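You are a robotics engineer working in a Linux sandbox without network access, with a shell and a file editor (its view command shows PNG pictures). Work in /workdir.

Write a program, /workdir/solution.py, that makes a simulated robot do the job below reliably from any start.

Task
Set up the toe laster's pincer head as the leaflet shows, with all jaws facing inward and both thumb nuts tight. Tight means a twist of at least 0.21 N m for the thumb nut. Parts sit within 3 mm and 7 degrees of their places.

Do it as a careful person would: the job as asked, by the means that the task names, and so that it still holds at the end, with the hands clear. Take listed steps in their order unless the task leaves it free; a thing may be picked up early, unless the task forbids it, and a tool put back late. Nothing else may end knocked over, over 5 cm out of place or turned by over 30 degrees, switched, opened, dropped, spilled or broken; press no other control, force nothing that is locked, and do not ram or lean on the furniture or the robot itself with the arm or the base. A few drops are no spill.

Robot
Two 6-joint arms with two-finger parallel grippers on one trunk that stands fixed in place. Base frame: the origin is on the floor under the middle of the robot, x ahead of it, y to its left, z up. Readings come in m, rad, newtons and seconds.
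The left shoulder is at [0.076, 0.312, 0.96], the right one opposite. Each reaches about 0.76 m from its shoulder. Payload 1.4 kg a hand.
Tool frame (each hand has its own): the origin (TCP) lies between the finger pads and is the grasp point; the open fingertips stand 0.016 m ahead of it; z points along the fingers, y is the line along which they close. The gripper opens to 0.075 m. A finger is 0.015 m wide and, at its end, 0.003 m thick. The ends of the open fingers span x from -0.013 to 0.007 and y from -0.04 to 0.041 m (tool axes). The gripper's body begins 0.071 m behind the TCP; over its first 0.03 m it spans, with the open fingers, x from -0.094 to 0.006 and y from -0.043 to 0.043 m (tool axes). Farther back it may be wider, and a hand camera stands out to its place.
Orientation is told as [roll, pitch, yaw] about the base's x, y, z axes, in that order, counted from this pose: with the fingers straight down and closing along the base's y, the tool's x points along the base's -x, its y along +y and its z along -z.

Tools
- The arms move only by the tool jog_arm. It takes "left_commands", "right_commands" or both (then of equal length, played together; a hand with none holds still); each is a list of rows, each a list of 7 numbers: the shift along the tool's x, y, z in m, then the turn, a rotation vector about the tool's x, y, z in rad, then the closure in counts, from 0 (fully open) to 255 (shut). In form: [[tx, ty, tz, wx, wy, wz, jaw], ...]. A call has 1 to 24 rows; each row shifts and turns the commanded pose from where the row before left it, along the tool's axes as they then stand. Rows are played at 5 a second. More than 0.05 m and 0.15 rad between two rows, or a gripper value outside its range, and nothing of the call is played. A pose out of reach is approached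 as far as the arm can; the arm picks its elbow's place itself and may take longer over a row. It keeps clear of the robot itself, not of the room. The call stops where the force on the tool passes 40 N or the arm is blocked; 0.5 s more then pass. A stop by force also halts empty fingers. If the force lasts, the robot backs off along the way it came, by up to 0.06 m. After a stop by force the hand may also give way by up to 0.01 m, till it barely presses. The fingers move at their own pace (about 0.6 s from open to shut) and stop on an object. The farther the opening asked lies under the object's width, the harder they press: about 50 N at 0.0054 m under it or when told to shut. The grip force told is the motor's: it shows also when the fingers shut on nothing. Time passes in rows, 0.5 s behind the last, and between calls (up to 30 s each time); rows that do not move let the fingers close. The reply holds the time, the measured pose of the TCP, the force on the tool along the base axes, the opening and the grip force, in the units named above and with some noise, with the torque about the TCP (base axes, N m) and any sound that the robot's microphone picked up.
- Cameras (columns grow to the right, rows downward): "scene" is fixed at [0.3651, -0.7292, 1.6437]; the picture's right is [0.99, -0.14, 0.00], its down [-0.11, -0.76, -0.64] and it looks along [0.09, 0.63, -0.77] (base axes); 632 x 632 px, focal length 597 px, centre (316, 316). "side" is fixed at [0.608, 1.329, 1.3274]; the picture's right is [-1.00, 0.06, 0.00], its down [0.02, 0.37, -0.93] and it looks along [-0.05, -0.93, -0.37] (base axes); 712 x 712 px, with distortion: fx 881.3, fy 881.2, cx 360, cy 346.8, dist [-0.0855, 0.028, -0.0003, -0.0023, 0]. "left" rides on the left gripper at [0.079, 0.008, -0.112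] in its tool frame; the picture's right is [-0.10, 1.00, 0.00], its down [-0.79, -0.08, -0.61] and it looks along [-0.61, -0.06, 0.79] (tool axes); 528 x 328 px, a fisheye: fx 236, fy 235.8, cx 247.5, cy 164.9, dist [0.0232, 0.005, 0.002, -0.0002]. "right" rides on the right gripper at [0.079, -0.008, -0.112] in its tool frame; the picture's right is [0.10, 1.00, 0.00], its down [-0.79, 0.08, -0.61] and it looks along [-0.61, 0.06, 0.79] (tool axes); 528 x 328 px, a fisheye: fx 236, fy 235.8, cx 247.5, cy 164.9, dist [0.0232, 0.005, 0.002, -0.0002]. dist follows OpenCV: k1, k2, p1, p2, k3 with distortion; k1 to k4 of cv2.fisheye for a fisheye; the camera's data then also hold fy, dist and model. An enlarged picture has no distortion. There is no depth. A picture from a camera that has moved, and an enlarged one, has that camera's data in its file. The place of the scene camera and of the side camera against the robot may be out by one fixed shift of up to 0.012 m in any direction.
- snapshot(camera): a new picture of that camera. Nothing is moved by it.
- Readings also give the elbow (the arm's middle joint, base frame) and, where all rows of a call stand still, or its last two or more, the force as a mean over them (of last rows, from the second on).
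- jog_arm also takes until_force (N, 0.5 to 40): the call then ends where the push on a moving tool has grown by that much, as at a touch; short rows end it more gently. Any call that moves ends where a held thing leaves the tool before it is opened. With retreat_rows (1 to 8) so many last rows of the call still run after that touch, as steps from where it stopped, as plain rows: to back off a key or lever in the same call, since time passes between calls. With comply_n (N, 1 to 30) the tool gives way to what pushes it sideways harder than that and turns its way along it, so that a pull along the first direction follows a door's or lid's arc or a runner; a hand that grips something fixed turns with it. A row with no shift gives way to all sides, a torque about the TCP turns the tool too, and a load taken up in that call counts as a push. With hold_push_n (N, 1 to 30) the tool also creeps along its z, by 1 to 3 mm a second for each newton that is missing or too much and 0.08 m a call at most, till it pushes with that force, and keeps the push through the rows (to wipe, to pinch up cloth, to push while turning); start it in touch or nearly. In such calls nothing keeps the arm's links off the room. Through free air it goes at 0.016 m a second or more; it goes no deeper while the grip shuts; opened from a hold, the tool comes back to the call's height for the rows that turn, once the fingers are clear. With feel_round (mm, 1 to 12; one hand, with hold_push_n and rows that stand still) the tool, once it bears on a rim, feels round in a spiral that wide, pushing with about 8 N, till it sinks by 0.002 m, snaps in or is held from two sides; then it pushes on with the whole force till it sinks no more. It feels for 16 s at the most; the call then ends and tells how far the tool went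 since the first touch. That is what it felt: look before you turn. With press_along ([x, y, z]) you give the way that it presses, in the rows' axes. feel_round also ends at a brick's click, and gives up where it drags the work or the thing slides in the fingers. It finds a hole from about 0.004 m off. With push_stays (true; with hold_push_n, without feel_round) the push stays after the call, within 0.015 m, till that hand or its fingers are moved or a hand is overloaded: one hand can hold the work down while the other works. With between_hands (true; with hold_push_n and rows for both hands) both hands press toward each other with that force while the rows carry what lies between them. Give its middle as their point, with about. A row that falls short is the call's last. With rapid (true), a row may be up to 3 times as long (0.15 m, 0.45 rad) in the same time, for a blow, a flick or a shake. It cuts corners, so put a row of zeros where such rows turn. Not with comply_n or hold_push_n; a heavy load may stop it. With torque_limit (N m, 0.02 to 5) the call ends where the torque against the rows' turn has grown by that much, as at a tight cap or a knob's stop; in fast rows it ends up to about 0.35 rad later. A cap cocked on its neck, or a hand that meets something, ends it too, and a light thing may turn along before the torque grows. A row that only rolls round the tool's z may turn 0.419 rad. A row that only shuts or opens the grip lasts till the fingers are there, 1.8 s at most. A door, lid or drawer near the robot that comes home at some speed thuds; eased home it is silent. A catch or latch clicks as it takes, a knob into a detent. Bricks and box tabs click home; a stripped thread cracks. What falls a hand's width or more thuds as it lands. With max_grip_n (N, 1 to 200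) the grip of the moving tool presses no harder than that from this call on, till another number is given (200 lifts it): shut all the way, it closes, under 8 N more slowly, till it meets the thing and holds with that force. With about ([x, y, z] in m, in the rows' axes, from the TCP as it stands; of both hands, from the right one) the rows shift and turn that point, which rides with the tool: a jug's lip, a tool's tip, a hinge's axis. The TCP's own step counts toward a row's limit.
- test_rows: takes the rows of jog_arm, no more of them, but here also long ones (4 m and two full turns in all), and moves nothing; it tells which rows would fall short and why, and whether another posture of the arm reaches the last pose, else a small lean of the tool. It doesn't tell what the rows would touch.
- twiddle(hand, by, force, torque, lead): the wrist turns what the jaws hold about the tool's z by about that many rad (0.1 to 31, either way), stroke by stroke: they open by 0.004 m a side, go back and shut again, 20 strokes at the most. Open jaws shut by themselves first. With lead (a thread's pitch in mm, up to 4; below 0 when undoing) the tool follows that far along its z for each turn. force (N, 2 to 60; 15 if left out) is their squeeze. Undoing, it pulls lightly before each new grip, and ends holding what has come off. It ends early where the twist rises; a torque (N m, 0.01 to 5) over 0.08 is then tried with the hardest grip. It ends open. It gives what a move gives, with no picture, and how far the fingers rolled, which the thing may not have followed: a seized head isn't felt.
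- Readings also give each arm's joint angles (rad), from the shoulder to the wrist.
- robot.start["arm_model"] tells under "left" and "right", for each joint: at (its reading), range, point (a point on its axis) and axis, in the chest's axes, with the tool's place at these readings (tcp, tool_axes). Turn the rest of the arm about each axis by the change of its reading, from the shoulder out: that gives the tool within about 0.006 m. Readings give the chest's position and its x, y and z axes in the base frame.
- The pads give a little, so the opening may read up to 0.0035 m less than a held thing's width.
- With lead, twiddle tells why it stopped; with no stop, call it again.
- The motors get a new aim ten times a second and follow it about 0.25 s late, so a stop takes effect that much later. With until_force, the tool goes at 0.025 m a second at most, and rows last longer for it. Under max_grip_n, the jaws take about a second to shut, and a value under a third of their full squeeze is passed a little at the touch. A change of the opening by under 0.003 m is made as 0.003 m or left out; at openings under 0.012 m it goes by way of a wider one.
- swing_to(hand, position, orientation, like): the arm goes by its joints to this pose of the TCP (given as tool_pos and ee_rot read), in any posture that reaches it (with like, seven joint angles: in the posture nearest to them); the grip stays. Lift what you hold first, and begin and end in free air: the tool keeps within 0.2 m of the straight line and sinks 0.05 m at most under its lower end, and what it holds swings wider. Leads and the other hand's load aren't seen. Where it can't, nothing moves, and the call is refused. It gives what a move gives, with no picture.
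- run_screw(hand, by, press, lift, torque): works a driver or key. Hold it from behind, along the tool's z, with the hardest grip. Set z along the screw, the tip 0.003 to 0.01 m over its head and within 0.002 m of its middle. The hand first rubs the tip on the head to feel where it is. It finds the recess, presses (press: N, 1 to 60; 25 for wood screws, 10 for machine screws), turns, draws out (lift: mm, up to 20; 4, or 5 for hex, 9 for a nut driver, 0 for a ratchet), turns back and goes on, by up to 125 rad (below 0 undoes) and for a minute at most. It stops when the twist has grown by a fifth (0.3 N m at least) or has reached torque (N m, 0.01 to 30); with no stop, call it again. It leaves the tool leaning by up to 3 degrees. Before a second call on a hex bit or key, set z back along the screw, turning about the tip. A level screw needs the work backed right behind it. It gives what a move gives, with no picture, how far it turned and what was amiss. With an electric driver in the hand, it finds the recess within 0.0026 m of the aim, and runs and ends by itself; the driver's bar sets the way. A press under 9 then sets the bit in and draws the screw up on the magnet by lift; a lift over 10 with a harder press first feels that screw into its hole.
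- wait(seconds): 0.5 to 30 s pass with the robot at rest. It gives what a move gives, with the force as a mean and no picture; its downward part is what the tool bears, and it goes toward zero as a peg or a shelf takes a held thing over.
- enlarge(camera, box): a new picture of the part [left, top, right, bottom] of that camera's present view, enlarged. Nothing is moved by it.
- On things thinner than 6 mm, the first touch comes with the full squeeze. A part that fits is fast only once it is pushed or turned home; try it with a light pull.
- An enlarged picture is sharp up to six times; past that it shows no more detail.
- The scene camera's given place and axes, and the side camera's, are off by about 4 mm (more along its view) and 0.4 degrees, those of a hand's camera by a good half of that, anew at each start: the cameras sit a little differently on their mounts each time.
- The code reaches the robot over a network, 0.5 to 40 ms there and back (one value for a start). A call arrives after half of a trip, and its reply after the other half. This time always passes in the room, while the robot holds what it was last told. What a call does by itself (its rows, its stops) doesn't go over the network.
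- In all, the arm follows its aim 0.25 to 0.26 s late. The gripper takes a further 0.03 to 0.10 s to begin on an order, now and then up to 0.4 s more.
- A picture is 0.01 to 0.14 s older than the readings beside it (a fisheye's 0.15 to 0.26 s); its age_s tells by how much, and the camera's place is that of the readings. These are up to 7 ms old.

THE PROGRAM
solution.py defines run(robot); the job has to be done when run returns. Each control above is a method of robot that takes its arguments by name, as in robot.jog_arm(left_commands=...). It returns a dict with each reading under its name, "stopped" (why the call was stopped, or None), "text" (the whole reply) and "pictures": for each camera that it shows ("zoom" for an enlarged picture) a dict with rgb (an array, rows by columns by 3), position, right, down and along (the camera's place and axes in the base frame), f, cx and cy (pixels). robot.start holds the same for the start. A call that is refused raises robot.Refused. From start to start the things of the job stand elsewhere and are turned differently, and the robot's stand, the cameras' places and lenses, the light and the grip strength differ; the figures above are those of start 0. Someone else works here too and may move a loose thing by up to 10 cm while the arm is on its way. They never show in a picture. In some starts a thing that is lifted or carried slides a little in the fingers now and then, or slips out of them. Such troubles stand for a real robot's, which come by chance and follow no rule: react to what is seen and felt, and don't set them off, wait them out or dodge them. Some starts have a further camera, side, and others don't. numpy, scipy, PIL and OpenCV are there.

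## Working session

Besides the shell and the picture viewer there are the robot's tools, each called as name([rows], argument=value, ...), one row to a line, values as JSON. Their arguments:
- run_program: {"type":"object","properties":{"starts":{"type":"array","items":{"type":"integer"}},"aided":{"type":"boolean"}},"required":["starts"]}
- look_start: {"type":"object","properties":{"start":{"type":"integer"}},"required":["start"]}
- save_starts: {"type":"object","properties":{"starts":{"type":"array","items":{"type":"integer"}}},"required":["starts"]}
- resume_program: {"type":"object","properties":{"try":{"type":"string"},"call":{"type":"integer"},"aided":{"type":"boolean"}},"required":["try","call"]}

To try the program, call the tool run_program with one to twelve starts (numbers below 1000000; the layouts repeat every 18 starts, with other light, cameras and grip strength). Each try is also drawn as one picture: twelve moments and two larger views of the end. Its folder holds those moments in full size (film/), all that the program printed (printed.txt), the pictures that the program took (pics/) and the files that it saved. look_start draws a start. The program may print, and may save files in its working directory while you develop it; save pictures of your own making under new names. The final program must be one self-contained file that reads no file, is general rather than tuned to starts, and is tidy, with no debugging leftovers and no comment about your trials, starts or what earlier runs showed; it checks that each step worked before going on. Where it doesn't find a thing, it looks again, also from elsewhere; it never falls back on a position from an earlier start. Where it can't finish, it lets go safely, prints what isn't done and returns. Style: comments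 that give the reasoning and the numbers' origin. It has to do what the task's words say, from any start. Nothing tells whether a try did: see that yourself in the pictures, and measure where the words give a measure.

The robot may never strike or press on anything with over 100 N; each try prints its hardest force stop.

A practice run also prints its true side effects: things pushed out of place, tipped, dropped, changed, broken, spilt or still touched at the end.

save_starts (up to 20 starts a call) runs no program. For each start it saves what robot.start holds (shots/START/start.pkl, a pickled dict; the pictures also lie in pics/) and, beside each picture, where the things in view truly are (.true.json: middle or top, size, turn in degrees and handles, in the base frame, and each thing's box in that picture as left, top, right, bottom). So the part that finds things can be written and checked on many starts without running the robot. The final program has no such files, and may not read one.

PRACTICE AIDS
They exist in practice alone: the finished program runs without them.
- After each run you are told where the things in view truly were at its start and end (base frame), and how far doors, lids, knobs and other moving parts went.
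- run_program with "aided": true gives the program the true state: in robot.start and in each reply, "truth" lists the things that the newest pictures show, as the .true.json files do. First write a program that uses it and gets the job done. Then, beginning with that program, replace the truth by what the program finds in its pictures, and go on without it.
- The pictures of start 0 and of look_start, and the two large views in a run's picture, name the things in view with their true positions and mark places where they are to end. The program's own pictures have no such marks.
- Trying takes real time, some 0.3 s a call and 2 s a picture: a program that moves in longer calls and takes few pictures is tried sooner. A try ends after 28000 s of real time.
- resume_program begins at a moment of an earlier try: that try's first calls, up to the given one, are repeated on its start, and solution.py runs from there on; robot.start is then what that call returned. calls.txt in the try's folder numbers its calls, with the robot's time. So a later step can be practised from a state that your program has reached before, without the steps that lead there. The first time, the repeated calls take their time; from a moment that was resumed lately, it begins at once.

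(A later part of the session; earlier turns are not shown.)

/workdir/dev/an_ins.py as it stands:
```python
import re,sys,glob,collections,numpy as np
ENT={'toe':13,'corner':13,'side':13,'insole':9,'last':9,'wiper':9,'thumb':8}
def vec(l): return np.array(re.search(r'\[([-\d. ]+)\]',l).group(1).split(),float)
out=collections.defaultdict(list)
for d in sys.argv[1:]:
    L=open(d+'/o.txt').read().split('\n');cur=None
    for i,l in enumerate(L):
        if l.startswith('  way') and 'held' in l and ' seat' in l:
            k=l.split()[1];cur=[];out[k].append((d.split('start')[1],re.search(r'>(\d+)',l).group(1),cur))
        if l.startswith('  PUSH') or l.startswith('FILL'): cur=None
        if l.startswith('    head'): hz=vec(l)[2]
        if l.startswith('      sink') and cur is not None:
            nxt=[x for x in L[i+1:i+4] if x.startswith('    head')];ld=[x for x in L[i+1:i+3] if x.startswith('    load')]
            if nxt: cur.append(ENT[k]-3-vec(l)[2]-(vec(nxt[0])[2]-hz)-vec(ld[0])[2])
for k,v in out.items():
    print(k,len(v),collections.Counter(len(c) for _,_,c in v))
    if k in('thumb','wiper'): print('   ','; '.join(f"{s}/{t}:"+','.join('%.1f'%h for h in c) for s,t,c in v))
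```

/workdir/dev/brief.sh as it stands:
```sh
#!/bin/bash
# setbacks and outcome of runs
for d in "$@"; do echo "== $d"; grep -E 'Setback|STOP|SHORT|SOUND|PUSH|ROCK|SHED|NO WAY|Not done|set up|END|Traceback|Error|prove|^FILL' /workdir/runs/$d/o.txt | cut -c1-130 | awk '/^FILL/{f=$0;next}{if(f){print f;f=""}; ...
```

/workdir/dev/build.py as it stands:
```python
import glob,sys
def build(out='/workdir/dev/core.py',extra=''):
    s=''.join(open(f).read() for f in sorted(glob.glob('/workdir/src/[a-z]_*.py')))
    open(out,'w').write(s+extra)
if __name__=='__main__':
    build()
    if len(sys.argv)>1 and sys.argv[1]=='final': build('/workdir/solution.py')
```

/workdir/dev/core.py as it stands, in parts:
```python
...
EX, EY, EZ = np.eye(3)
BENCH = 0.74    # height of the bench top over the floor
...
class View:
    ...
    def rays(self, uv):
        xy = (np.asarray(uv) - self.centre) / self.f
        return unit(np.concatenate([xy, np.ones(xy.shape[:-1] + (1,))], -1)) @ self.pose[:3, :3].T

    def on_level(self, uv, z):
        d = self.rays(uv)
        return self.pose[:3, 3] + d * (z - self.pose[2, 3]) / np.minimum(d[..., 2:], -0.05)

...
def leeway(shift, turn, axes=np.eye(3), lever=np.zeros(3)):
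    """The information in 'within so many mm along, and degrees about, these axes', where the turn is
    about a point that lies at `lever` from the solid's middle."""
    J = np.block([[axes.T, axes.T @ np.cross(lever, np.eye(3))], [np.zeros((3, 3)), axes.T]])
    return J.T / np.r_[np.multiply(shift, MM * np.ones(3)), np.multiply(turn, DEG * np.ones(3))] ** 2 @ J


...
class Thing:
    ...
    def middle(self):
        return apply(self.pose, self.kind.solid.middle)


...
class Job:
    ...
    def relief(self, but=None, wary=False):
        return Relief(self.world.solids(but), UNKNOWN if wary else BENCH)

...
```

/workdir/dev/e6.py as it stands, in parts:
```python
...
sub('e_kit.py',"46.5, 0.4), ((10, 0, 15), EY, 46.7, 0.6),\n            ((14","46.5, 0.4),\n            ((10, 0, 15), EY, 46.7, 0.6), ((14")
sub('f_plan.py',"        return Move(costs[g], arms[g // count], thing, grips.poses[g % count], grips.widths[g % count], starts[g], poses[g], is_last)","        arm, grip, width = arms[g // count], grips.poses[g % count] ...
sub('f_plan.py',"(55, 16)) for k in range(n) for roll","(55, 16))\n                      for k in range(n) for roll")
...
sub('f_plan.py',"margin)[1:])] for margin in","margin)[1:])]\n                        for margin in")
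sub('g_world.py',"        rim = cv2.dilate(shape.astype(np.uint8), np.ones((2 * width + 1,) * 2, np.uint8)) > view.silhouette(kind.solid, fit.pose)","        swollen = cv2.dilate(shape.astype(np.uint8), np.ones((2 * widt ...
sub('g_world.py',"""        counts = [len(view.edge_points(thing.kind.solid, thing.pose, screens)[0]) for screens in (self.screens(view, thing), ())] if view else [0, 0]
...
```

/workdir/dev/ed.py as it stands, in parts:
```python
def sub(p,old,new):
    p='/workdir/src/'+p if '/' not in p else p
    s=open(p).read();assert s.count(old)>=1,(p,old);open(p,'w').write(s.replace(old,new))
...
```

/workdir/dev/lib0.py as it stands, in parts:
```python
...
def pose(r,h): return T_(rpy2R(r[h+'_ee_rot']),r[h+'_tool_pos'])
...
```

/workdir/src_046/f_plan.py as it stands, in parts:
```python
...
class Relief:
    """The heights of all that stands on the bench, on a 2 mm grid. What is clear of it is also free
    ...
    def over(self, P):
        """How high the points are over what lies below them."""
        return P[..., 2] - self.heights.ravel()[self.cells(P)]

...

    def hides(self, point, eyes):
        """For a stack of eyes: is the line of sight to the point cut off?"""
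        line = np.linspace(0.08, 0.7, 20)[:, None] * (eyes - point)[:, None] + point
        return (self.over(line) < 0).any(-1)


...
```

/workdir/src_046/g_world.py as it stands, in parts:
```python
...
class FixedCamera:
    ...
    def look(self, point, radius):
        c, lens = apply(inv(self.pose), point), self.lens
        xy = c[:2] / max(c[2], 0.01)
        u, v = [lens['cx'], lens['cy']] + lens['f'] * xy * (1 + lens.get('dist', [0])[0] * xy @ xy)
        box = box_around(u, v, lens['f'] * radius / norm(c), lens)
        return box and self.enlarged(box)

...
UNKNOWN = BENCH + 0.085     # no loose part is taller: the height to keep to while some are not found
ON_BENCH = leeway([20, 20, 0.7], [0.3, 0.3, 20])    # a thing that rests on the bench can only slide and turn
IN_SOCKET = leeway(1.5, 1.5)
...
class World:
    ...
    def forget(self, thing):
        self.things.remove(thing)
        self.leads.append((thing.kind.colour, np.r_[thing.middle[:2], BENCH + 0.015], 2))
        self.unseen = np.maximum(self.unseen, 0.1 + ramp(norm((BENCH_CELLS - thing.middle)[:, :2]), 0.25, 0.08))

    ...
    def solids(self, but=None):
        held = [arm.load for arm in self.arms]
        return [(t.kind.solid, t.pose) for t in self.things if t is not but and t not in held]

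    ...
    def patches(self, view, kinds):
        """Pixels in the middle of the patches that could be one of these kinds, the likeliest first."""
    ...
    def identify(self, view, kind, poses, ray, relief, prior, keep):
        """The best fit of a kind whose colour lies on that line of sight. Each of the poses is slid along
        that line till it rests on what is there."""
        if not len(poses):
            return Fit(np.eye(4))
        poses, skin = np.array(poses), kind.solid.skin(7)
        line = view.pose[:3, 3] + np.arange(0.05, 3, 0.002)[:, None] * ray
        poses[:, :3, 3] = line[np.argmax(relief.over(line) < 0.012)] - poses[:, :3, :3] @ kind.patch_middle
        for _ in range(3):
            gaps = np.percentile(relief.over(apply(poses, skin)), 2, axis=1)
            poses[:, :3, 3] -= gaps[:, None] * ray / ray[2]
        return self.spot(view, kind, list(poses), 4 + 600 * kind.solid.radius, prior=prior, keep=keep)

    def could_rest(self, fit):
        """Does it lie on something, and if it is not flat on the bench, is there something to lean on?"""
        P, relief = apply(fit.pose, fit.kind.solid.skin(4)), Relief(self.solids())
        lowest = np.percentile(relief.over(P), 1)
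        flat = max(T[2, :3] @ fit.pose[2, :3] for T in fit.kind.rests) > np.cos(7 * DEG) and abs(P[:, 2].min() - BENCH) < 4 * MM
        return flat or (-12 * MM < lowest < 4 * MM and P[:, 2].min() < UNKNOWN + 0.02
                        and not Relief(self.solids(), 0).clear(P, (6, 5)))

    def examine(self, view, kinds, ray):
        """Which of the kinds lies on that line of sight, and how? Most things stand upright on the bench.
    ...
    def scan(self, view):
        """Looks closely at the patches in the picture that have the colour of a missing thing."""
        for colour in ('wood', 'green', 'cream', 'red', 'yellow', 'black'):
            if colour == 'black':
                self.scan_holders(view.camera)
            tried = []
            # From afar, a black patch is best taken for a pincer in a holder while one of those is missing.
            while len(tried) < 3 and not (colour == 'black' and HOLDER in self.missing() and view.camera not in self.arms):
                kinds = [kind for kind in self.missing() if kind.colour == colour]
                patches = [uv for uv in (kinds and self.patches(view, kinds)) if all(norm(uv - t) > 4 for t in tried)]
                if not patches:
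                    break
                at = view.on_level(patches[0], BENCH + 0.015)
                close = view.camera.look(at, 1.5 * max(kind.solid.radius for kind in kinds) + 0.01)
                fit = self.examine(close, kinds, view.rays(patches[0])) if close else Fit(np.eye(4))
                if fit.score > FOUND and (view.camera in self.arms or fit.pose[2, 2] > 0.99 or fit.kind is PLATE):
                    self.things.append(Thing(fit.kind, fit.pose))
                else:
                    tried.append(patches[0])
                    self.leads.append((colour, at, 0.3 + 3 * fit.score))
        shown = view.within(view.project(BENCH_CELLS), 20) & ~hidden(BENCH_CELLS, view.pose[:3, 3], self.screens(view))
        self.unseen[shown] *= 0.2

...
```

```bash
cd /workdir/dev; export OMP_NUM_THREADS=1 OPENBLAS_NUM_THREADS=1; sed -i 's/^head=\[t for.*\[0\];w.head=head/head=Thing(HEAD,level(389,-91,740));w.head=head/' t15.py; python3 t15.py 1
```

```text
[array([0.351, 0.021, 0.838]), array([ 0.351, -0.203,  0.838])]
   identify 1 s0.00 m0.00 [ 450. -103.  740.] rest 0.0
   identify 169 s0.00 m0.00 [ 450. -103.  756.] rest 0.0
   identify 170 s0.00 m0.00 [ 435. -109.  824.] rest 0.0
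   identify 253 s0.00 m0.00 [ 436. -109.  825.] rest 0.0
1052 head 0.38 nut 0.0 [0. 0. 0.] 0.7
   identify 1 s0.11 m0.17 [ 345. -290.  740.] rest True
   identify 169 s0.16 m0.22 [ 343. -304.  754.] rest True
   identify 170 s0.59 m0.64 [ 351. -203.  846.] rest False
   identify 253 s0.60 m0.65 [ 351. -203.  846.] rest False
1104 head 0.57 nut 0.16 [ 343. -304.  754.] 1.9
   identify 1 s0.00 m0.00 [ 377. -143.  740.] rest 0.0
   identify 169 s0.00 m0.00 [ 377. -143.  756.] rest 0.0
   identify 170 s0.58 m0.63 [ 351. -204.  845.] rest True
   identify 253 s0.58 m0.63 [ 351. -204.  845.] rest True
1109 head 0.67 nut 0.57 [ 350. -204.  845.] 1.9
```

```bash
cd /workdir/dev; export OMP_NUM_THREADS=1 OPENBLAS_NUM_THREADS=1; cat > e2.py <<'EOF'
from ed import *
sub('f_plan.py','''    def hides(self, point, eyes):''','''    def meets(self, eye, ray):
        """Where a thing on that line of sight would have its middle."""
        line = eye + np.arange(0, 3, 0.002)[:, None] * ray
        return line[np.argmax(self.over(line) < 0.012)]

    def hides(self, point, eyes):''')
sub('g_world.py','''        line = view.pose[:3, 3] + np.arange(0.05, 3, 0.002)[:, None] * ray
        poses[:, :3, 3] = line[np.argmax(relief.over(line) < 0.012)] - poses''','''        poses[:, :3, 3] = relief.meets(view.pose[:3, 3], ray) - poses''')
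sub('g_world.py',"P[:, 2].min() < UNKNOWN + 0.02","P[:, 2].min() < HEAD_TOP")
sub('g_world.py',"ON_BENCH = leeway(","HEAD_TOP = BENCH + 0.125    # nothing can come to lie higher than on a thumb nut\nON_BENCH = leeway(")
sub('g_world.py',"np.r_[thing.middle[:2], BENCH + 0.015], 2))","Relief(self.solids()).meets(np.r_[thing.middle[:2], HEAD_TOP], -EZ), 2))")
sub('g_world.py','''                at = view.on_level(patches[0], BENCH + 0.015)
                close = view.camera.look(at, 1.5 * max(kind.solid.radius for kind in kinds) + 0.01)
                fit = self.examine(close, kinds, view.rays(patches[0])) if close''','''                ray = view.rays(patches[0])
                at = Relief(self.solids()).meets(view.pose[:3, 3], ray)
                close = view.camera.look(at, 1.5 * max(kind.solid.radius for kind in kinds) + 0.01)
                fit = self.examine(close, kinds, ray) if close''')
EOF
python3 e2.py; python3 build.py; python3 t15.py 1; grep -n 'TRUNK' ../src/b_models.py; ls; cat probe_full.py
```

```text
[array([0.351, 0.021, 0.838]), array([ 0.351, -0.203,  0.838])]
   identify 1 s0.00 m0.00 [ 450. -103.  740.] rest 0.0
   identify 169 s0.00 m0.00 [ 450. -103.  756.] rest 0.0
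   identify 170 s0.00 m0.00 [ 435. -109.  824.] rest 0.0
   identify 253 s0.00 m0.00 [ 436. -109.  825.] rest 0.0
1052 head 0.38 nut 0.0 [0. 0. 0.] 0.7
   identify 1 s0.11 m0.17 [ 345. -290.  740.] rest True
   identify 169 s0.16 m0.22 [ 343. -304.  754.] rest True
   identify 170 s0.59 m0.64 [ 351. -203.  846.] rest True
   identify 253 s0.60 m0.65 [ 351. -203.  846.] rest True
1104 head 0.57 nut 0.59 [ 351. -202.  847.] 1.9
   identify 1 s0.00 m0.00 [ 377. -143.  740.] rest 0.0
   identify 169 s0.00 m0.00 [ 377. -143.  756.] rest 0.0
   identify 170 s0.58 m0.63 [ 351. -204.  845.] rest True
   identify 253 s0.58 m0.63 [ 351. -204.  845.] rest True
1109 head 0.67 nut 0.57 [ 350. -204.  845.] 1.8
104:TRUNK = Solid([Prism(span(-83, 172, -430, 430), 790, 870)] + [Prism(circle(120, (60, y)), 860, 1000) for y in (300, -300)])
__pycache__
an_duck.py
an_fine.py
an_ins.py
an_load.py
an_nut10.py
an_push.py
an_rake.py
an_skew.py
an_top.py
an_trunk.py
brief.sh
build.py
cal
cal1.py
cal2.py
cal3.py
cal_007_start3.pkl
cal_007_start5.pkl
cal_007_start8.pkl
core.py
core_old.py
dead.py
e1.py
e2.py
e3.py
e4.py
e5.py
e6.py
ed.py
emu.py
fit_head.py
fit_head2.py
fit_parts.py
geom_old.py
gtest.py
gtest2.py
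gtest3.py
gtest4.py
hard.py
harness.py
head_fit.pkl
head_fit2.pkl
heads.pkl
leaflets.pkl
lib0.py
mont.py
mos
mv.py
plan_test.py
plot.py
probe_drag.py
probe_full.py
probe_part.py
probe_trunk.py
rect.py
refit.py
showlog.py
steps.py
steps2.py
steps3.py
steps4.py
survey_test.py
t.py
t11.py
t12.py
t13.py
t14.py
t15.py
topview.py
truth.py
util.py
vis0.py
vm.py
import os
os.environ['OMP_NUM_THREADS']=os.environ['OPENBLAS_NUM_THREADS']='1'
import sys
sys.path.insert(0,'/workdir/dev')
from harness import *
def run(robot):
    main(robot)
```

```bash
cd /workdir/dev && python3 build.py && cp probe_full.py ../solution.py
```

```text
(no output)
```

run_program(starts=[210,212,214,216,220,223,229,231,199], aided=true)

```text
start 210: the program ran to its end; ended at 1587 s after 1056 calls; force stops 0; side effects: none; picture: runs/047_start210/film.png
truly, at the start (base frame, m): toe pincer middle [0.559, -0.33, 0.777], turned 3.0 degrees; corner pincer middle [0.299, 0.371, 0.777], turned 147.0 degrees; corner pincer middle [0.366, -0.424, 0.777], turned 97.0 degrees; side pincer middle [0.339, 0.224, 0.783], turned -111.0 degrees; side pincer middle [0.289, -0.321, 0.783], turned -103.0 degrees; side pincer middle [0.306, 0.139, 0.783], turned -111.0 degrees; side pincer middle [0.289, 0.096, 0.783], turned -111.0 degrees; insole pad middle [0.439, 0.105, 0.75], turned 11.0 degrees; last guide middle [0.258, -0.182, 0.759], turned -171.0 degrees; wiper plate middle [0.532, 0.316, 0.745], turned -56.0 degrees; wiper plate middle [0.486, -0.474, 0.745], turned 65.0 degrees; thumb nut middle [0.538, 0.109, 0.748], turned -134.0 degrees; thumb nut middle [0.45, -0.268, 0.748], turned 115.0 degrees; pincer holder middle [0.318, 0.159, 0.75], turned -111.0 degrees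; pincer holder middle [0.281, -0.376, 0.75], turned -103.0 degrees
truly, at the end (base frame, m): toe pincer middle [0.498, -0.1, 0.789], turned -90.0 degrees; corner pincer middle [0.482, -0.134, 0.789], turned -138.0 degrees; corner pincer middle [0.482, -0.066, 0.789], turned -43.0 degrees; side pincer middle [0.405, -0.154, 0.789], turned 168.0 degrees; side pincer middle [0.445, -0.047, 0.789], turned -14.0 degrees; side pincer middle [0.405, -0.046, 0.789], turned 9.0 degrees; side pincer middle [0.446, -0.153, 0.789], turned -168.0 degrees; insole pad middle [0.435, -0.1, 0.8], turned -90.0 degrees; last guide middle [0.34, -0.1, 0.799], turned -90.0 degrees; wiper plate middle [0.465, -0.03, 0.833], turned -90.0 degrees; wiper plate middle [0.465, -0.171, 0.833], turned 90.0 degrees; thumb nut middle [0.397, -0.212, 0.846], turned -169.0 degrees; thumb nut middle [0.397, 0.012, 0.846], turned 88.0 degrees; pincer holder middle [0.281, -0.376, 0.75], turned -102.0 degrees

start 212: the program ran to its end; ended at 1428 s after 857 calls; force stops 0; side effects: none; picture: runs/047_start212/film.png
truly, at the start (base frame, m): toe pincer middle [0.415, -0.432, 0.777], turned 5.0 degrees; corner pincer middle [0.359, 0.292, 0.777], turned 179.0 degrees; corner pincer middle [0.211, -0.209, 0.777], turned 108.0 degrees; side pincer middle [0.22, 0.165, 0.783], turned -94.0 degrees; side pincer middle [0.258, -0.418, 0.783], turned -88.0 degrees; side pincer middle [0.214, 0.073, 0.783], turned -94.0 degrees; side pincer middle [0.211, 0.027, 0.783], turned -94.0 degrees; insole pad middle [0.336, 0.032, 0.75], turned 88.0 degrees; last guide middle [0.193, -0.467, 0.759], turned -105.0 degrees; wiper plate middle [0.463, 0.21, 0.745], turned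 177.0 degrees; wiper plate middle [0.487, -0.48, 0.745], turned 78.0 degrees; thumb nut middle [0.192, -0.109, 0.748], turned 97.0 degrees; thumb nut middle [0.62, -0.347, 0.748], turned 104.0 degrees; pincer holder middle [0.22, 0.096, 0.75], turned -94.0 degrees; pincer holder middle [0.264, -0.473, 0.75], turned -88.0 degrees
truly, at the end (base frame, m): toe pincer middle [0.448, -0.15, 0.789], turned -90.0 degrees; corner pincer middle [0.432, -0.185, 0.789], turned -137.0 degrees; corner pincer middle [0.432, -0.116, 0.789], turned -43.0 degrees; side pincer middle [0.354, -0.204, 0.789], turned 169.0 degrees; side pincer middle [0.396, -0.203, 0.789], turned -167.0 degrees; side pincer middle [0.396, -0.097, 0.789], turned -13.0 degrees; side pincer middle [0.355, -0.096, 0.789], turned 10.0 degrees; insole pad middle [0.385, -0.15, 0.8], turned -90.0 degrees; last guide middle [0.29, -0.15, 0.799], turned -90.0 degrees; wiper plate middle [0.415, -0.08, 0.833], turned -90.0 degrees; wiper plate middle [0.415, -0.22, 0.833], turned 90.0 degrees; thumb nut middle [0.347, -0.038, 0.846], turned -162.0 degrees; thumb nut middle [0.347, -0.262, 0.846], turned 115.0 degrees; pincer holder middle [0.264, -0.473, 0.75], turned -89.0 degrees

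start 214: the program ran to its end; ended at 1596 s after 1024 calls; force stops 0; side effects: none; picture: runs/047_start214/film.png
truly, at the start (base frame, m): toe pincer middle [0.527, -0.199, 0.777], turned 164.0 degrees; corner pincer middle [0.329, 0.417, 0.777], turned -21.0 degrees; corner pincer middle [0.287, -0.083, 0.777], turned 36.0 degrees; side pincer middle [0.347, 0.292, 0.783], turned -58.0 degrees; side pincer middle [0.344, -0.204, 0.783], turned -75.0 degrees; side pincer middle [0.395, 0.214, 0.783], turned -58.0 degrees; side pincer middle [0.419, 0.175, 0.783], turned -58.0 degrees; insole pad middle [0.446, 0.404, 0.75], turned 19.0 degrees; last guide middle [0.607, -0.249, 0.759], turned -51.0 degrees; wiper plate middle [0.586, 0.428, 0.745], turned 169.0 degrees; wiper plate middle [0.56, -0.37, 0.745], turned 86.0 degrees; thumb nut middle [0.508, 0.168, 0.748], turned 50.0 degrees; thumb nut middle [0.718, -0.16, 0.748], turned 107.0 degrees; pincer holder middle [0.387, 0.236, 0.75], turned -58.0 degrees; pincer holder middle [0.363, -0.256, 0.75], turned -75.0 degrees
truly, at the end (base frame, m): toe pincer middle [0.548, 0.0, 0.789], turned -90.0 degrees; corner pincer middle [0.532, -0.035, 0.789], turned -137.0 degrees; corner pincer middle [0.532, 0.035, 0.789], turned -42.0 degrees; side pincer middle [0.455, -0.054, 0.789], turned 170.0 degrees; side pincer middle [0.496, -0.053, 0.789], turned -167.0 degrees; side pincer middle [0.455, 0.054, 0.789], turned 10.0 degrees; side pincer middle [0.495, 0.053, 0.789], turned -13.0 degrees; insole pad middle [0.485, 0.0, 0.8], turned -91.0 degrees; last guide middle [0.39, 0.0, 0.799], turned -90.0 degrees; wiper plate middle [0.516, 0.071, 0.833], turned -89.0 degrees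; wiper plate middle [0.515, -0.07, 0.833], turned 90.0 degrees; thumb nut middle [0.447, 0.112, 0.846], turned -146.0 degrees; thumb nut middle [0.447, -0.112, 0.846], turned 89.0 degrees; pincer holder middle [0.362, -0.256, 0.75], turned -74.0 degrees; pincer holder middle [0.385, 0.235, 0.75], turned -59.0 degrees

start 216: the program ran to its end; ended at 1989 s after 1595 calls; force stops 0; side effects: none; picture: runs/047_start216/film.png
truly, at the start (base frame, m): toe pincer middle [0.388, -0.402, 0.777], turned 126.0 degrees; corner pincer middle [0.544, 0.252, 0.777], turned 136.0 degrees; corner pincer middle [0.473, -0.481, 0.777], turned -93.0 degrees; side pincer middle [0.423, 0.332, 0.783], turned -99.0 degrees; side pincer middle [0.458, -0.225, 0.783], turned -94.0 degrees; side pincer middle [0.408, 0.241, 0.783], turned -99.0 degrees; side pincer middle [0.401, 0.196, 0.783], turned -99.0 degrees; insole pad middle [0.422, 0.058, 0.75], turned -10.0 degrees; last guide middle [0.41, -0.112, 0.759], turned -101.0 degrees; wiper plate middle [0.674, 0.415, 0.745], turned 38.0 degrees; wiper plate middle [0.651, -0.369, 0.745], turned 51.0 degrees; thumb nut middle [0.598, 0.1, 0.748], turned -54.0 degrees; thumb nut middle [0.624, -0.226, 0.748], turned -2.0 degrees; pincer holder middle [0.417, 0.263, 0.75], turned -99.0 degrees; pincer holder middle [0.459, -0.28, 0.75], turned -94.0 degrees
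truly, at the end (base frame, m): toe pincer middle [0.649, -0.05, 0.789], turned -90.0 degrees; corner pincer middle [0.632, -0.084, 0.789], turned -137.0 degrees; corner pincer middle [0.632, -0.015, 0.789], turned -42.0 degrees; side pincer middle [0.554, -0.104, 0.789], turned 170.0 degrees; side pincer middle [0.595, 0.003, 0.789], turned -13.0 degrees; side pincer middle [0.555, 0.004, 0.789], turned 10.0 degrees; side pincer middle [0.595, -0.103, 0.789], turned -167.0 degrees; insole pad middle [0.585, -0.05, 0.8], turned -90.0 degrees; last guide middle [0.49, -0.05, 0.799], turned -90.0 degrees; wiper plate middle [0.615, 0.02, 0.833], turned -90.0 degrees; wiper plate middle [0.615, -0.12, 0.833], turned 90.0 degrees; thumb nut middle [0.547, -0.162, 0.846], turned -178.0 degrees; thumb nut middle [0.547, 0.062, 0.846], turned -41.0 degrees

start 220: the program ran to its end; ended at 1539 s after 970 calls; force stops 0; side effects: none; picture: runs/047_start220/film.png
truly, at the start (base frame, m): toe pincer middle [0.243, -0.545, 0.777], turned 136.0 degrees; corner pincer middle [0.264, 0.114, 0.777], turned -132.0 degrees; corner pincer middle [0.213, -0.148, 0.777], turned 88.0 degrees; side pincer middle [0.336, 0.26, 0.783], turned -90.0 degrees; side pincer middle [0.256, -0.339, 0.783], turned -81.0 degrees; side pincer middle [0.337, 0.168, 0.783], turned -90.0 degrees; side pincer middle [0.337, 0.122, 0.783], turned -90.0 degrees; insole pad middle [0.418, 0.012, 0.75], turned 116.0 degrees; last guide middle [0.527, -0.331, 0.759], turned 103.0 degrees; wiper plate middle [0.583, 0.152, 0.745], turned -135.0 degrees; wiper plate middle [0.465, -0.502, 0.745], turned 79.0 degrees; thumb nut middle [0.57, -0.146, 0.748], turned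 10.0 degrees; thumb nut middle [0.191, -0.48, 0.748], turned 0.0 degrees; pincer holder middle [0.269, -0.393, 0.75], turned -81.0 degrees; pincer holder middle [0.341, 0.191, 0.75], turned -90.0 degrees
truly, at the end (base frame, m): toe pincer middle [0.449, -0.15, 0.789], turned -90.0 degrees; corner pincer middle [0.432, -0.115, 0.789], turned -43.0 degrees; corner pincer middle [0.432, -0.185, 0.789], turned -137.0 degrees; side pincer middle [0.354, -0.204, 0.789], turned 169.0 degrees; side pincer middle [0.396, -0.098, 0.789], turned -13.0 degrees; side pincer middle [0.355, -0.098, 0.789], turned 11.0 degrees; side pincer middle [0.395, -0.203, 0.789], turned -167.0 degrees; insole pad middle [0.385, -0.15, 0.8], turned -90.0 degrees; last guide middle [0.29, -0.15, 0.799], turned -90.0 degrees; wiper plate middle [0.415, -0.08, 0.833], turned -90.0 degrees; wiper plate middle [0.415, -0.22, 0.833], turned 90.0 degrees; thumb nut middle [0.347, -0.262, 0.846], turned 175.0 degrees; thumb nut middle [0.347, -0.038, 0.846], turned -68.0 degrees; pincer holder middle [0.269, -0.393, 0.75], turned -81.0 degrees

start 223: the program ran to its end; ended at 1764 s after 1121 calls; force stops 0; side effects: none; picture: runs/047_start223/film.png
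truly, at the start (base frame, m): toe pincer middle [0.604, -0.353, 0.777], turned 80.0 degrees; corner pincer middle [0.477, 0.107, 0.777], turned -45.0 degrees; corner pincer middle [0.299, -0.454, 0.76], turned 166.0 degrees; side pincer middle [0.306, 0.201, 0.783], turned -92.0 degrees; side pincer middle [0.288, -0.298, 0.783], turned -74.0 degrees; side pincer middle [0.303, 0.109, 0.783], turned -92.0 degrees; side pincer middle [0.301, 0.063, 0.783], turned -92.0 degrees; insole pad middle [0.584, 0.1, 0.75], turned -2.0 degrees; last guide middle [0.636, -0.211, 0.759], turned 67.0 degrees; wiper plate middle [0.383, 0.399, 0.745], turned 100.0 degrees; wiper plate middle [0.542, -0.443, 0.745], turned 84.0 degrees; thumb nut middle [0.283, -0.075, 0.748], turned -60.0 degrees; thumb nut middle [0.628, -0.116, 0.748], turned -86.0 degrees; pincer holder middle [0.308, 0.132, 0.75], turned -92.0 degrees; pincer holder middle [0.307, -0.35, 0.75], turned -74.0 degrees
truly, at the end (base frame, m): toe pincer middle [0.499, -0.1, 0.789], turned -90.0 degrees; corner pincer middle [0.482, -0.066, 0.789], turned -43.0 degrees; corner pincer middle [0.482, -0.134, 0.789], turned -136.0 degrees; side pincer middle [0.404, -0.154, 0.789], turned 169.0 degrees; side pincer middle [0.446, -0.047, 0.789], turned -13.0 degrees; side pincer middle [0.404, -0.047, 0.789], turned 11.0 degrees; side pincer middle [0.445, -0.153, 0.789], turned -168.0 degrees; insole pad middle [0.435, -0.1, 0.8], turned -92.0 degrees; last guide middle [0.34, -0.1, 0.799], turned -90.0 degrees; wiper plate middle [0.465, -0.03, 0.833], turned -90.0 degrees; wiper plate middle [0.465, -0.17, 0.833], turned 90.0 degrees; thumb nut middle [0.397, 0.012, 0.846], turned 167.0 degrees; thumb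 nut middle [0.397, -0.212, 0.846], turned 120.0 degrees; pincer holder middle [0.307, -0.35, 0.75], turned -74.0 degrees

start 229: the program ran to its end; ended at 1569 s after 902 calls; force stops 0; side effects: none; picture: runs/047_start229/film.png
truly, at the start (base frame, m): toe pincer middle [0.598, -0.357, 0.749], turned 158.0 degrees; corner pincer middle [0.241, 0.312, 0.777], turned 106.0 degrees; corner pincer middle [0.217, -0.132, 0.777], turned 172.0 degrees; side pincer middle [0.258, 0.205, 0.783], turned -110.0 degrees; side pincer middle [0.272, -0.279, 0.783], turned -76.0 degrees; side pincer middle [0.225, 0.119, 0.783], turned -110.0 degrees; side pincer middle [0.209, 0.076, 0.783], turned -110.0 degrees; insole pad middle [0.422, 0.131, 0.75], turned -67.0 degrees; last guide middle [0.539, -0.208, 0.759], turned 25.0 degrees; wiper plate middle [0.538, 0.289, 0.745], turned 50.0 degrees; wiper plate middle [0.507, -0.39, 0.745], turned 119.0 degrees; thumb nut middle [0.245, -0.053, 0.748], turned -55.0 degrees; thumb nut middle [0.417, -0.209, 0.748], turned 11.0 degrees; pincer holder middle [0.238, 0.139, 0.75], turned -110.0 degrees; pincer holder middle [0.29, -0.331, 0.75], turned -76.0 degrees
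truly, at the end (base frame, m): toe pincer middle [0.448, -0.05, 0.789], turned -91.0 degrees; corner pincer middle [0.432, -0.084, 0.789], turned -137.0 degrees; corner pincer middle [0.432, -0.016, 0.789], turned -43.0 degrees; side pincer middle [0.355, -0.104, 0.789], turned 171.0 degrees; side pincer middle [0.396, 0.003, 0.789], turned -13.0 degrees; side pincer middle [0.395, -0.103, 0.789], turned -167.0 degrees; side pincer middle [0.355, 0.004, 0.789], turned 11.0 degrees; insole pad middle [0.385, -0.05, 0.8], turned -90.0 degrees; last guide middle [0.29, -0.05, 0.799], turned -90.0 degrees; wiper plate middle [0.415, 0.02, 0.833], turned -90.0 degrees; wiper plate middle [0.415, -0.12, 0.833], turned 90.0 degrees; thumb nut middle [0.347, 0.062, 0.846], turned -129.0 degrees; thumb nut middle [0.347, -0.162, 0.846], turned -175.0 degrees; pincer holder middle [0.289, -0.331, 0.75], turned -76.0 degrees

start 231: the program ran to its end; ended at 1467 s after 889 calls; force stops 0; side effects: none; picture: runs/047_start231/film.png
truly, at the start (base frame, m): toe pincer middle [0.324, -0.213, 0.777], turned 167.0 degrees; corner pincer middle [0.365, 0.317, 0.777], turned -100.0 degrees; corner pincer middle [0.236, -0.462, 0.777], turned -48.0 degrees; side pincer middle [0.26, 0.4, 0.783], turned -87.0 degrees; side pincer middle [0.245, -0.22, 0.783], turned -90.0 degrees; side pincer middle [0.265, 0.308, 0.783], turned -87.0 degrees; side pincer middle [0.268, 0.262, 0.783], turned -87.0 degrees; insole pad middle [0.489, 0.252, 0.75], turned 90.0 degrees; last guide middle [0.477, -0.225, 0.759], turned 104.0 degrees; wiper plate middle [0.55, 0.391, 0.745], turned 175.0 degrees; wiper plate middle [0.433, -0.352, 0.745], turned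 86.0 degrees; thumb nut middle [0.565, 0.104, 0.748], turned -53.0 degrees; thumb nut middle [0.244, -0.096, 0.748], turned -153.0 degrees; pincer holder middle [0.268, 0.331, 0.75], turned -87.0 degrees; pincer holder middle [0.25, -0.275, 0.75], turned -90.0 degrees
truly, at the end (base frame, m): toe pincer middle [0.449, 0.0, 0.789], turned -90.0 degrees; corner pincer middle [0.433, 0.034, 0.789], turned -43.0 degrees; corner pincer middle [0.433, -0.035, 0.789], turned -138.0 degrees; side pincer middle [0.395, -0.053, 0.789], turned -167.0 degrees; side pincer middle [0.396, 0.053, 0.789], turned -13.0 degrees; side pincer middle [0.355, 0.054, 0.789], turned 11.0 degrees; side pincer middle [0.354, -0.054, 0.789], turned 170.0 degrees; insole pad middle [0.385, 0.0, 0.8], turned -90.0 degrees; last guide middle [0.29, 0.0, 0.799], turned -90.0 degrees; wiper plate middle [0.415, 0.07, 0.833], turned -90.0 degrees; wiper plate middle [0.415, -0.07, 0.833], turned 90.0 degrees; thumb nut middle [0.347, 0.112, 0.846], turned -131.0 degrees; thumb nut middle [0.347, -0.112, 0.846], turned 3.0 degrees; pincer holder middle [0.268, 0.331, 0.75], turned -87.0 degrees; pincer holder middle [0.249, -0.275, 0.75], turned -90.0 degrees

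start 199: the program ran to its end; ended at 1749 s after 1195 calls; force stops 0; side effects: none; picture: runs/047_start199/film.png
truly, at the start (base frame, m): toe pincer middle [0.394, -0.17, 0.777], turned -94.0 degrees; corner pincer middle [0.205, 0.14, 0.777], turned -112.0 degrees; corner pincer middle [0.446, -0.18, 0.777], turned 50.0 degrees; side pincer middle [0.246, 0.344, 0.783], turned -90.0 degrees; side pincer middle [0.214, -0.2, 0.783], turned -82.0 degrees; side pincer middle [0.246, 0.252, 0.783], turned -90.0 degrees; side pincer middle [0.246, 0.206, 0.783], turned -90.0 degrees; insole pad middle [0.322, 0.493, 0.75], turned -126.0 degrees; last guide middle [0.216, -0.025, 0.759], turned -169.0 degrees; wiper plate middle [0.471, 0.366, 0.745], turned 170.0 degrees; wiper plate middle [0.44, -0.364, 0.745], turned 92.0 degrees; thumb nut middle [0.399, 0.163, 0.748], turned 20.0 degrees; thumb nut middle [0.51, -0.168, 0.748], turned -86.0 degrees; pincer holder middle [0.25, 0.275, 0.75], turned -90.0 degrees; pincer holder middle [0.226, -0.254, 0.75], turned -82.0 degrees
truly, at the end (base frame, m): toe pincer middle [0.449, 0.0, 0.789], turned -90.0 degrees; corner pincer middle [0.432, 0.035, 0.789], turned -43.0 degrees; corner pincer middle [0.432, -0.035, 0.789], turned -136.0 degrees; side pincer middle [0.354, -0.054, 0.789], turned 170.0 degrees; side pincer middle [0.355, 0.054, 0.789], turned 11.0 degrees; side pincer middle [0.396, 0.053, 0.789], turned -12.0 degrees; side pincer middle [0.396, -0.053, 0.789], turned -167.0 degrees; insole pad middle [0.385, 0.0, 0.8], turned -91.0 degrees; last guide middle [0.29, 0.0, 0.799], turned -90.0 degrees; wiper plate middle [0.415, 0.07, 0.833], turned -90.0 degrees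; wiper plate middle [0.415, -0.07, 0.833], turned 90.0 degrees; thumb nut middle [0.347, 0.112, 0.846], turned -1.0 degrees; thumb nut middle [0.347, -0.112, 0.846], turned 31.0 degrees; pincer holder middle [0.25, 0.275, 0.75], turned -90.0 degrees; pincer holder middle [0.226, -0.254, 0.75], turned -82.0 degrees
```

```bash
cd /workdir/dev; bash brief.sh 047_start{210,212,214,216,220,223,229,231,199} | grep -v 'torque grew' | grep -v '^FILL thumb\|prove' | cut -c1-150; python3 an_ins.py ../runs/047_* | cut -c1-260
```

```text
== 047_start210
FILL corner pincer #140 t194 r270
      STOP#176 jog_arm stopped in row 6 (right hand): the held thing left the tool; the commanded pose is now the measured one
Setback: the corner pincer did not come up.
FILL last guide #436 t567 r774
Setback: the last guide does not go into its place.
FILL wiper plate #666 t728 r1040
  ROCK (0, 0.05235987755982989) #701 t763 r1080
      STOP#715 jog_arm stopped in row 6 (right hand): the held thing left the tool; the commanded pose is now the measured one
Setback: the thumb nut did not come up.
Setback: the thumb nut is not where it was.
The head is set up and both thumb nuts are tight.
END #1056 t1587
== 047_start212
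FILL last guide #360 t487 r652
Setback: the last guide is not where it was.
The head is set up and both thumb nuts are tight.
END #857 t1428
== 047_start214
FILL toe pincer #90 t156 r240
      STOP#101 jog_arm stopped in row 6 (right hand): the held thing left the tool; the commanded pose is now the measured one
Setback: the toe pincer did not come up.
FILL wiper plate #507 t634 r883
  ROCK (0, 0.05235987755982989) #553 t693 r950
FILL wiper plate #560 t707 r967
  ROCK (0, 0.05235987755982989) #592 t739 r1004
The head is set up and both thumb nuts are tight.
END #1024 t1596
== 047_start216
FILL toe pincer #72 t108 r137
  PUSH wiper plate left [704 339 740]y128 -> [656 326 740]y128 cost 3.4 tool [704 425 759]y-0T135 #72 t108 r142
FILL wiper plate #546 t685 r840
Setback: the wiper plate does not go into its place.
Setback: the wiper plate does not go into its place.
  ROCK (0, 0.05235987755982989) #1065 t1026 r1304
FILL wiper plate #1072 t1040 r1321
  ROCK (0, 0.05235987755982989) #1110 t1078 r1363
The head is set up and both thumb nuts are tight.
END #1595 t1989
== 047_start220
FILL wiper plate #400 t514 r709
Setback: the wiper plate has slid too far in the fingers.
      STOP#491 jog_arm stopped in row 5 (left hand): the held thing left the tool; the commanded pose is now the measured one
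Setback: the left arm was held up.
  ROCK (0, 0.05235987755982989) #532 t673 r929
The head is set up and both thumb nuts are tight.
END #970 t1539
== 047_start223
FILL corner pincer #167 t234 r328
      STOP#199 jog_arm stopped in row 8 (right hand): the held thing left the tool; the commanded pose is now the measured one
Setback: the right arm was held up.
  PUSH corner pincer right [599 -211 747]y145T88 -> [604 -218 747]y173T88 cost 6.7 tool [660 -166 771]y-60T145 #218 t303 r418
FILL wiper plate #554 t769 r983
      STOP#566 jog_arm stopped in row 5 (left hand): the held thing left the tool; the commanded pose is now the measured one
Setback: the left arm was held up.
The head is set up and both thumb nuts are tight.
END #1121 t1764
== 047_start229
FILL wiper plate #479 t677 r932
  ROCK (0, 0.05235987755982989) #511 t715 r977
  ROCK (0, 0.05235987755982989) #515 t726 r993
  ROCK (0, 0.05235987755982989) #518 t737 r1007
The head is set up and both thumb nuts are tight.
END #902 t1569
== 047_start231
FILL toe pincer #70 t108 r144
  PUSH thumb nut right [240 -87 740]y-2 -> [215 -43 740]y-2 cost 1.6 tool [267 -100 776]y47T175 #70 t108 r220
FILL last guide #402 t533 r751
Setback: the last guide is not where it was.
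FILL wiper plate #484 t642 r874
  ROCK (0, 0.05235987755982989) #520 t677 r917
The head is set up and both thumb nuts are tight.
END #889 t1467
== 047_start199
FILL corner pincer #161 t213 r306
      STOP#190 jog_arm stopped in row 5 (right hand): the held thing left the tool; the commanded pose is now the measured one
Setback: the right arm was held up.
FILL last guide #484 t633 r876
      STOP#497 jog_arm stopped in row 5 (right hand): the held thing left the tool; the commanded pose is now the measured one
Setback: the right arm was held up.
FILL wiper plate #556 t708 r971
  ROCK (0, 0.05235987755982989) #668 t796 r1090
FILL wiper plate #675 t809 r1107
      STOP#686 jog_arm stopped in row 5 (right hand): the held thing left the tool; the commanded pose is now the measured one
Setback: the right arm was held up.
The head is set up and both thumb nuts are tight.
END #1195 t1748
toe 9 Counter({1: 9})
corner 20 Counter({1: 15, 2: 2, 0: 2, 3: 1})
side 36 Counter({1: 33, 2: 2, 3: 1})
insole 9 Counter({1: 7, 4: 1, 2: 1})
last 11 Counter({1: 6, 2: 3, 0: 1, 10: 1})
wiper 22 Counter({1: 15, 5: 2, 10: 2, 0: 1, 2: 1, 3: 1})
    199/0:11.4,19.8,19.3,19.5,9.0; 199/0:; 199/40:19.6,6.5; 210/21:7.5; 210/0:5.5; 212/10:6.6; 212/0:4.1; 214/10:5.1; 214/10:7.2; 216/40:18.6,18.9,20.6,19.7,19.8,19.8,13.0,19.4,20.0,20.2; 216/42:19.6,19.5,19.6,19.9,19.9,22.5,19.7,19.8,19.8,11.9; 216/46:20.2,20
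thumb 18 Counter({1: 17, 2: 1})
    199/9:6.3; 199/1:6.7; 210/10:6.5; 210/41:8.9; 212/10:6.9; 212/30:7.8; 214/1:7.0; 214/51:6.9; 216/41:8.0; 216/10:6.5; 220/1:6.6; 220/10:5.9; 223/0:6.6; 223/28:6.1; 229/10:7.0; 229/10:6.1; 231/10:8.3,6.7; 231/11:6.1
```

```bash
cd /workdir/runs; awk '/^FILL wiper/{c++} c==1' 047_start216/o.txt | cut -c1-120 | grep -v '^      v' | head -90
```

```text
FILL wiper plate #546 t685 r840
  way wiper plate left [667 334 740]y128 cost 15.2 tilt 50>50 w48 stop [571 176 740]y100 #546 t685 r841
    sight wiper plate v115 s0.80 m0.85 f0.92 n255 [1.7 -1.7 -1.5 0.2 -0.0 0.0]
      line 1 [1.3 -0.3 0.1 0.1 -0.3 -0.1] F [-2 -1 1]
      line 1 [-1.7 -3.5 -1.7 0.1 0.4 -0.3] F [-0 0 1]
      settle 1 [0.0 -0.9 0.1 -0.0 -0.0 -0.2] F [-4 -2 0]
      line 1 [2.6 0.2 5.2 -0.0 -0.4 -0.0] F [1 1 -3]
    load v116 s0.75 m0.81 f0.77 n193 [-1.4 -0.0 0.3 0.0 -0.6 -0.1] w47.8
  way wiper plate left held cost 16.3 tilt 50>50 w48 stop [571 176 740]y100 #560 t709 r861
    load v117 s0.79 m0.85 f0.73 n192 [0.1 -0.1 -0.1 0.1 0.1 -0.1] w47.8
      line 1 [-2.2 0.6 -1.9 0.2 0.9 0.2] F [-1 0 -3]
      settle 1 [0.6 0.2 -0.5 0.1 -0.1 -0.0] F [-1 0 -2]
      line 1 [-2.0 -0.3 -3.0 -0.1 0.5 -0.1] F [-0 0 -1]
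      line 1 [4.2 -0.2 3.9 0.1 -0.9 0.1] F [0 0 -1]
  way wiper plate left [572 176 740]y100 cost 8.6 tilt 0>0 w48 stop [530 212 740]y60 #569 t719 r873
    sight wiper plate v118 s0.76 m0.81 f0.93 n245 [-0.7 0.9 -1.0 -0.3 -0.0 0.2]
      line 1 [-1.9 0.9 -3.9 0.1 0.3 -0.2] F [-0 -1 0]
      settle 1 [-0.2 -0.3 -0.5 -0.3 0.2 0.0] F [-4 0 -0]
      line 1 [1.2 -0.3 4.0 -0.1 -0.4 -0.0] F [1 0 -3]
    load v119 s0.80 m0.87 f0.92 n167 [-1.0 0.5 1.0 -0.2 -0.4 -0.0] w48.1
  way wiper plate left held cost 6.7 tilt 1>0 w48 stop [530 212 740]y60 #579 t738 r889
    load v120 s0.79 m0.86 f0.93 n169 [-0.1 -0.0 0.0 -0.0 0.3 -0.1] w48.1
      line 1 [-1.2 -0.1 -3.4 0.0 0.3 -0.0] F [-0 1 -2]
      settle 1 [-0.5 0.1 0.4 0.1 0.2 -0.0] F [-3 1 -2]
      line 1 [-0.5 0.0 -0.3 0.0 0.1 0.0] F [-0 1 -3]
      line 1 [1.3 0.1 2.2 -0.1 -0.3 0.0] F [1 -0 0]
  way wiper plate left [531 212 740]y60 cost 3.4 tilt 40>40 w48 seat #587 t748 r900
    sight wiper plate v121 s0.85 m0.90 f0.91 n290 [-1.9 -0.6 -1.0 -0.1 -0.0 0.3]
      line 1 [-0.2 0.7 -0.4 -0.0 0.2 0.1] F [-2 1 -0]
      line 1 [-0.3 0.0 -1.2 -0.3 -0.0 -0.0] F [-1 0 1]
      settle 1 [0.3 0.7 -0.5 0.1 0.2 0.0] F [1 -0 1]
      line 1 [1.3 -1.2 1.9 -0.2 -0.5 0.1] F [-0 0 -3]
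    load v122 s0.81 m0.87 f0.82 n218 [-0.6 0.8 0.8 -0.1 -0.2 0.7] w47.8
  way wiper plate left held cost 0.7 tilt 40>40 w48 seat #597 t760 r913
    load v123 s0.78 m0.84 f0.73 n220 [0.2 -0.0 -0.5 0.0 0.1 0.1] w47.8
    head m0.80 517 [2.9 2.6 0.8 -0.1 -0.1 0.4]
      line 1 [-1.2 2.4 -5.3 0.2 0.1 0.1] F [0 0 -2]
      settle 1 [-0.7 -0.2 0.3 -0.2 0.4 -0.3] F [1 -0 -2]
    load v125 s0.81 m0.86 f0.73 n219 [0.0 0.0 -0.1 0.2 -0.0 0.0] w47.8
    head m0.83 438 [0.7 0.6 -0.5 -0.0 -0.1 0.1]
      settle 1 [-0.1 -0.2 -1.6 0.4 -0.3 0.1] F [0 -0 -3]
      sink 0 [-1.1 0.2 -13.0 0.6 0.1 0.2] F [-3 2 -1]
    load v127 s0.82 m0.87 f0.62 n215 [-0.3 -0.0 -0.2 0.1 0.7 -0.1] w47.8
    head m0.81 408 [1.7 0.7 0.1 0.0 -0.2 0.2]
      line 1 [2.9 -0.9 2.5 -0.2 -0.5 0.1] F [2 -2 -3]
    load v129 s0.82 m0.87 f0.65 n216 [0.1 -0.0 -0.2 0.1 0.1 -0.1] w47.8
    head m0.77 384 [2.0 -0.3 2.4 -0.1 -0.2 0.1]
      settle 1 [-1.1 0.3 0.3 0.1 0.3 -0.1] F [1 0 -2]
    load v131 s0.81 m0.87 f0.66 n216 [0.0 0.0 0.0 0.0 -0.0 0.0] w47.8
    head m0.84 445 [0.4 -0.0 -0.2 -0.0 -0.2 0.1]
      settle 1 [-0.1 0.1 0.4 0.2 -0.2 0.1] F [0 1 -3]
      sink 0 [-1.5 0.7 -14.0 0.4 0.3 0.1] F [1 1 -1]
    load v133 s0.82 m0.88 f0.64 n215 [-0.2 0.0 0.2 -0.2 0.1 -0.2] w47.8
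    head m0.83 401 [1.0 -0.3 0.7 -0.1 -0.2 0.1]
      line 1 [0.5 -0.5 3.6 -0.2 -0.3 -0.0] F [-2 2 -4]
    load v135 s0.81 m0.87 f0.64 n215 [0.0 -0.0 -0.0 0.1 0.0 -0.0] w47.8
    head m0.83 406 [1.3 -0.3 1.0 -0.1 -0.2 0.1]
      settle 1 [-0.5 0.3 -1.7 0.3 0.2 0.2] F [-1 -0 -2]
    load v137 s0.81 m0.87 f0.66 n216 [-0.1 0.1 0.1 0.1 -0.0 0.1] w47.8
    head m0.83 443 [1.1 0.9 -0.2 -0.0 -0.2 0.2]
      line 1 [-1.8 1.3 -4.8 0.5 0.5 -0.1] F [0 0 -2]
      settle 0 [-0.3 0.4 -1.9 0.2 0.2 0.0] F [3 -1 -3]
      sink 0 [-0.7 0.6 -13.7 0.3 0.4 0.1] F [1 0 -3]
    load v139 s0.82 m0.87 f0.64 n216 [0.0 -0.0 -0.2 0.1 0.1 0.0] w47.8
    head m0.83 426 [0.5 1.0 -0.9 0.1 -0.1 0.1]
      line 1 [1.8 -0.9 2.2 -0.2 -0.4 -0.0] F [3 -1 -4]
    load v141 s0.82 m0.88 f0.67 n215 [0.0 -0.0 -0.1 -0.1 0.0 -0.0] w47.8
    head m0.82 410 [1.6 0.2 1.7 -0.1 -0.3 0.1]
      settle 1 [-0.0 0.3 -0.8 -0.2 0.1 -0.2] F [2 -2 -3]
    load v143 s0.82 m0.87 f0.65 n215 [-0.1 0.0 0.2 -0.1 -0.0 -0.1] w47.8
    head m0.71 425 [4.1 0.2 3.1 -0.0 -0.3 0.1]
      settle 1 [0.0 0.0 1.1 -0.1 0.3 0.0] F [1 -1 -4]
      sink 0 [-0.2 0.2 -10.1 -0.0 0.4 0.1] F [-0 1 -2]
    load v145 s0.82 m0.88 f0.63 n212 [-0.0 0.0 -0.1 0.0 0.2 -0.0] w47.8
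    head m0.81 433 [-0.1 0.1 -0.4 0.0 -0.1 0.0]
      line 1 [1.8 -1.0 3.2 -0.3 -0.6 -0.0] F [1 -0 -3]
    load v147 s0.82 m0.87 f0.65 n212 [-0.0 -0.0 -0.1 -0.0 -0.0 -0.0] w47.8
    head m0.82 435 [0.6 -0.4 0.7 -0.1 -0.2 0.1]
      line 1 [-2.0 1.6 -0.6 0.3 0.4 0.1] F [2 -1 -3]
      settle 1 [1.0 -0.1 0.7 -0.2 -0.3 0.1] F [1 -1 -2]
    load v149 s0.83 m0.89 f0.66 n212 [-0.0 -0.0 0.0 -0.0 0.0 -0.0] w47.8
    head m0.84 407 [1.0 0.2 0.8 -0.1 -0.3 0.1]
      settle 1 [0.4 -0.3 1.0 -0.4 -0.1 -0.1] F [0 -0 -2]
      sink 0 [-1.4 0.6 -11.6 0.0 0.6 -0.1] F [0 -1 2]
    load v151 s0.83 m0.89 f0.64 n212 [0.0 0.0 -0.1 0.0 0.1 0.0] w47.8
    head m0.82 425 [0.3 1.2 -1.3 0.0 -0.1 0.2]
      line 1 [2.3 -0.6 3.0 -0.3 -0.6 0.1] F [1 -1 -2]
    load v153 s0.83 m0.89 f0.64 n212 [-0.0 -0.0 0.0 0.0 -0.0 0.0] w47.8
    head m0.84 399 [1.3 0.1 0.7 -0.1 -0.3 0.1]
      line 1 [0.6 -0.2 0.7 -0.1 0.1 -0.1] F [-1 0 -3]
```

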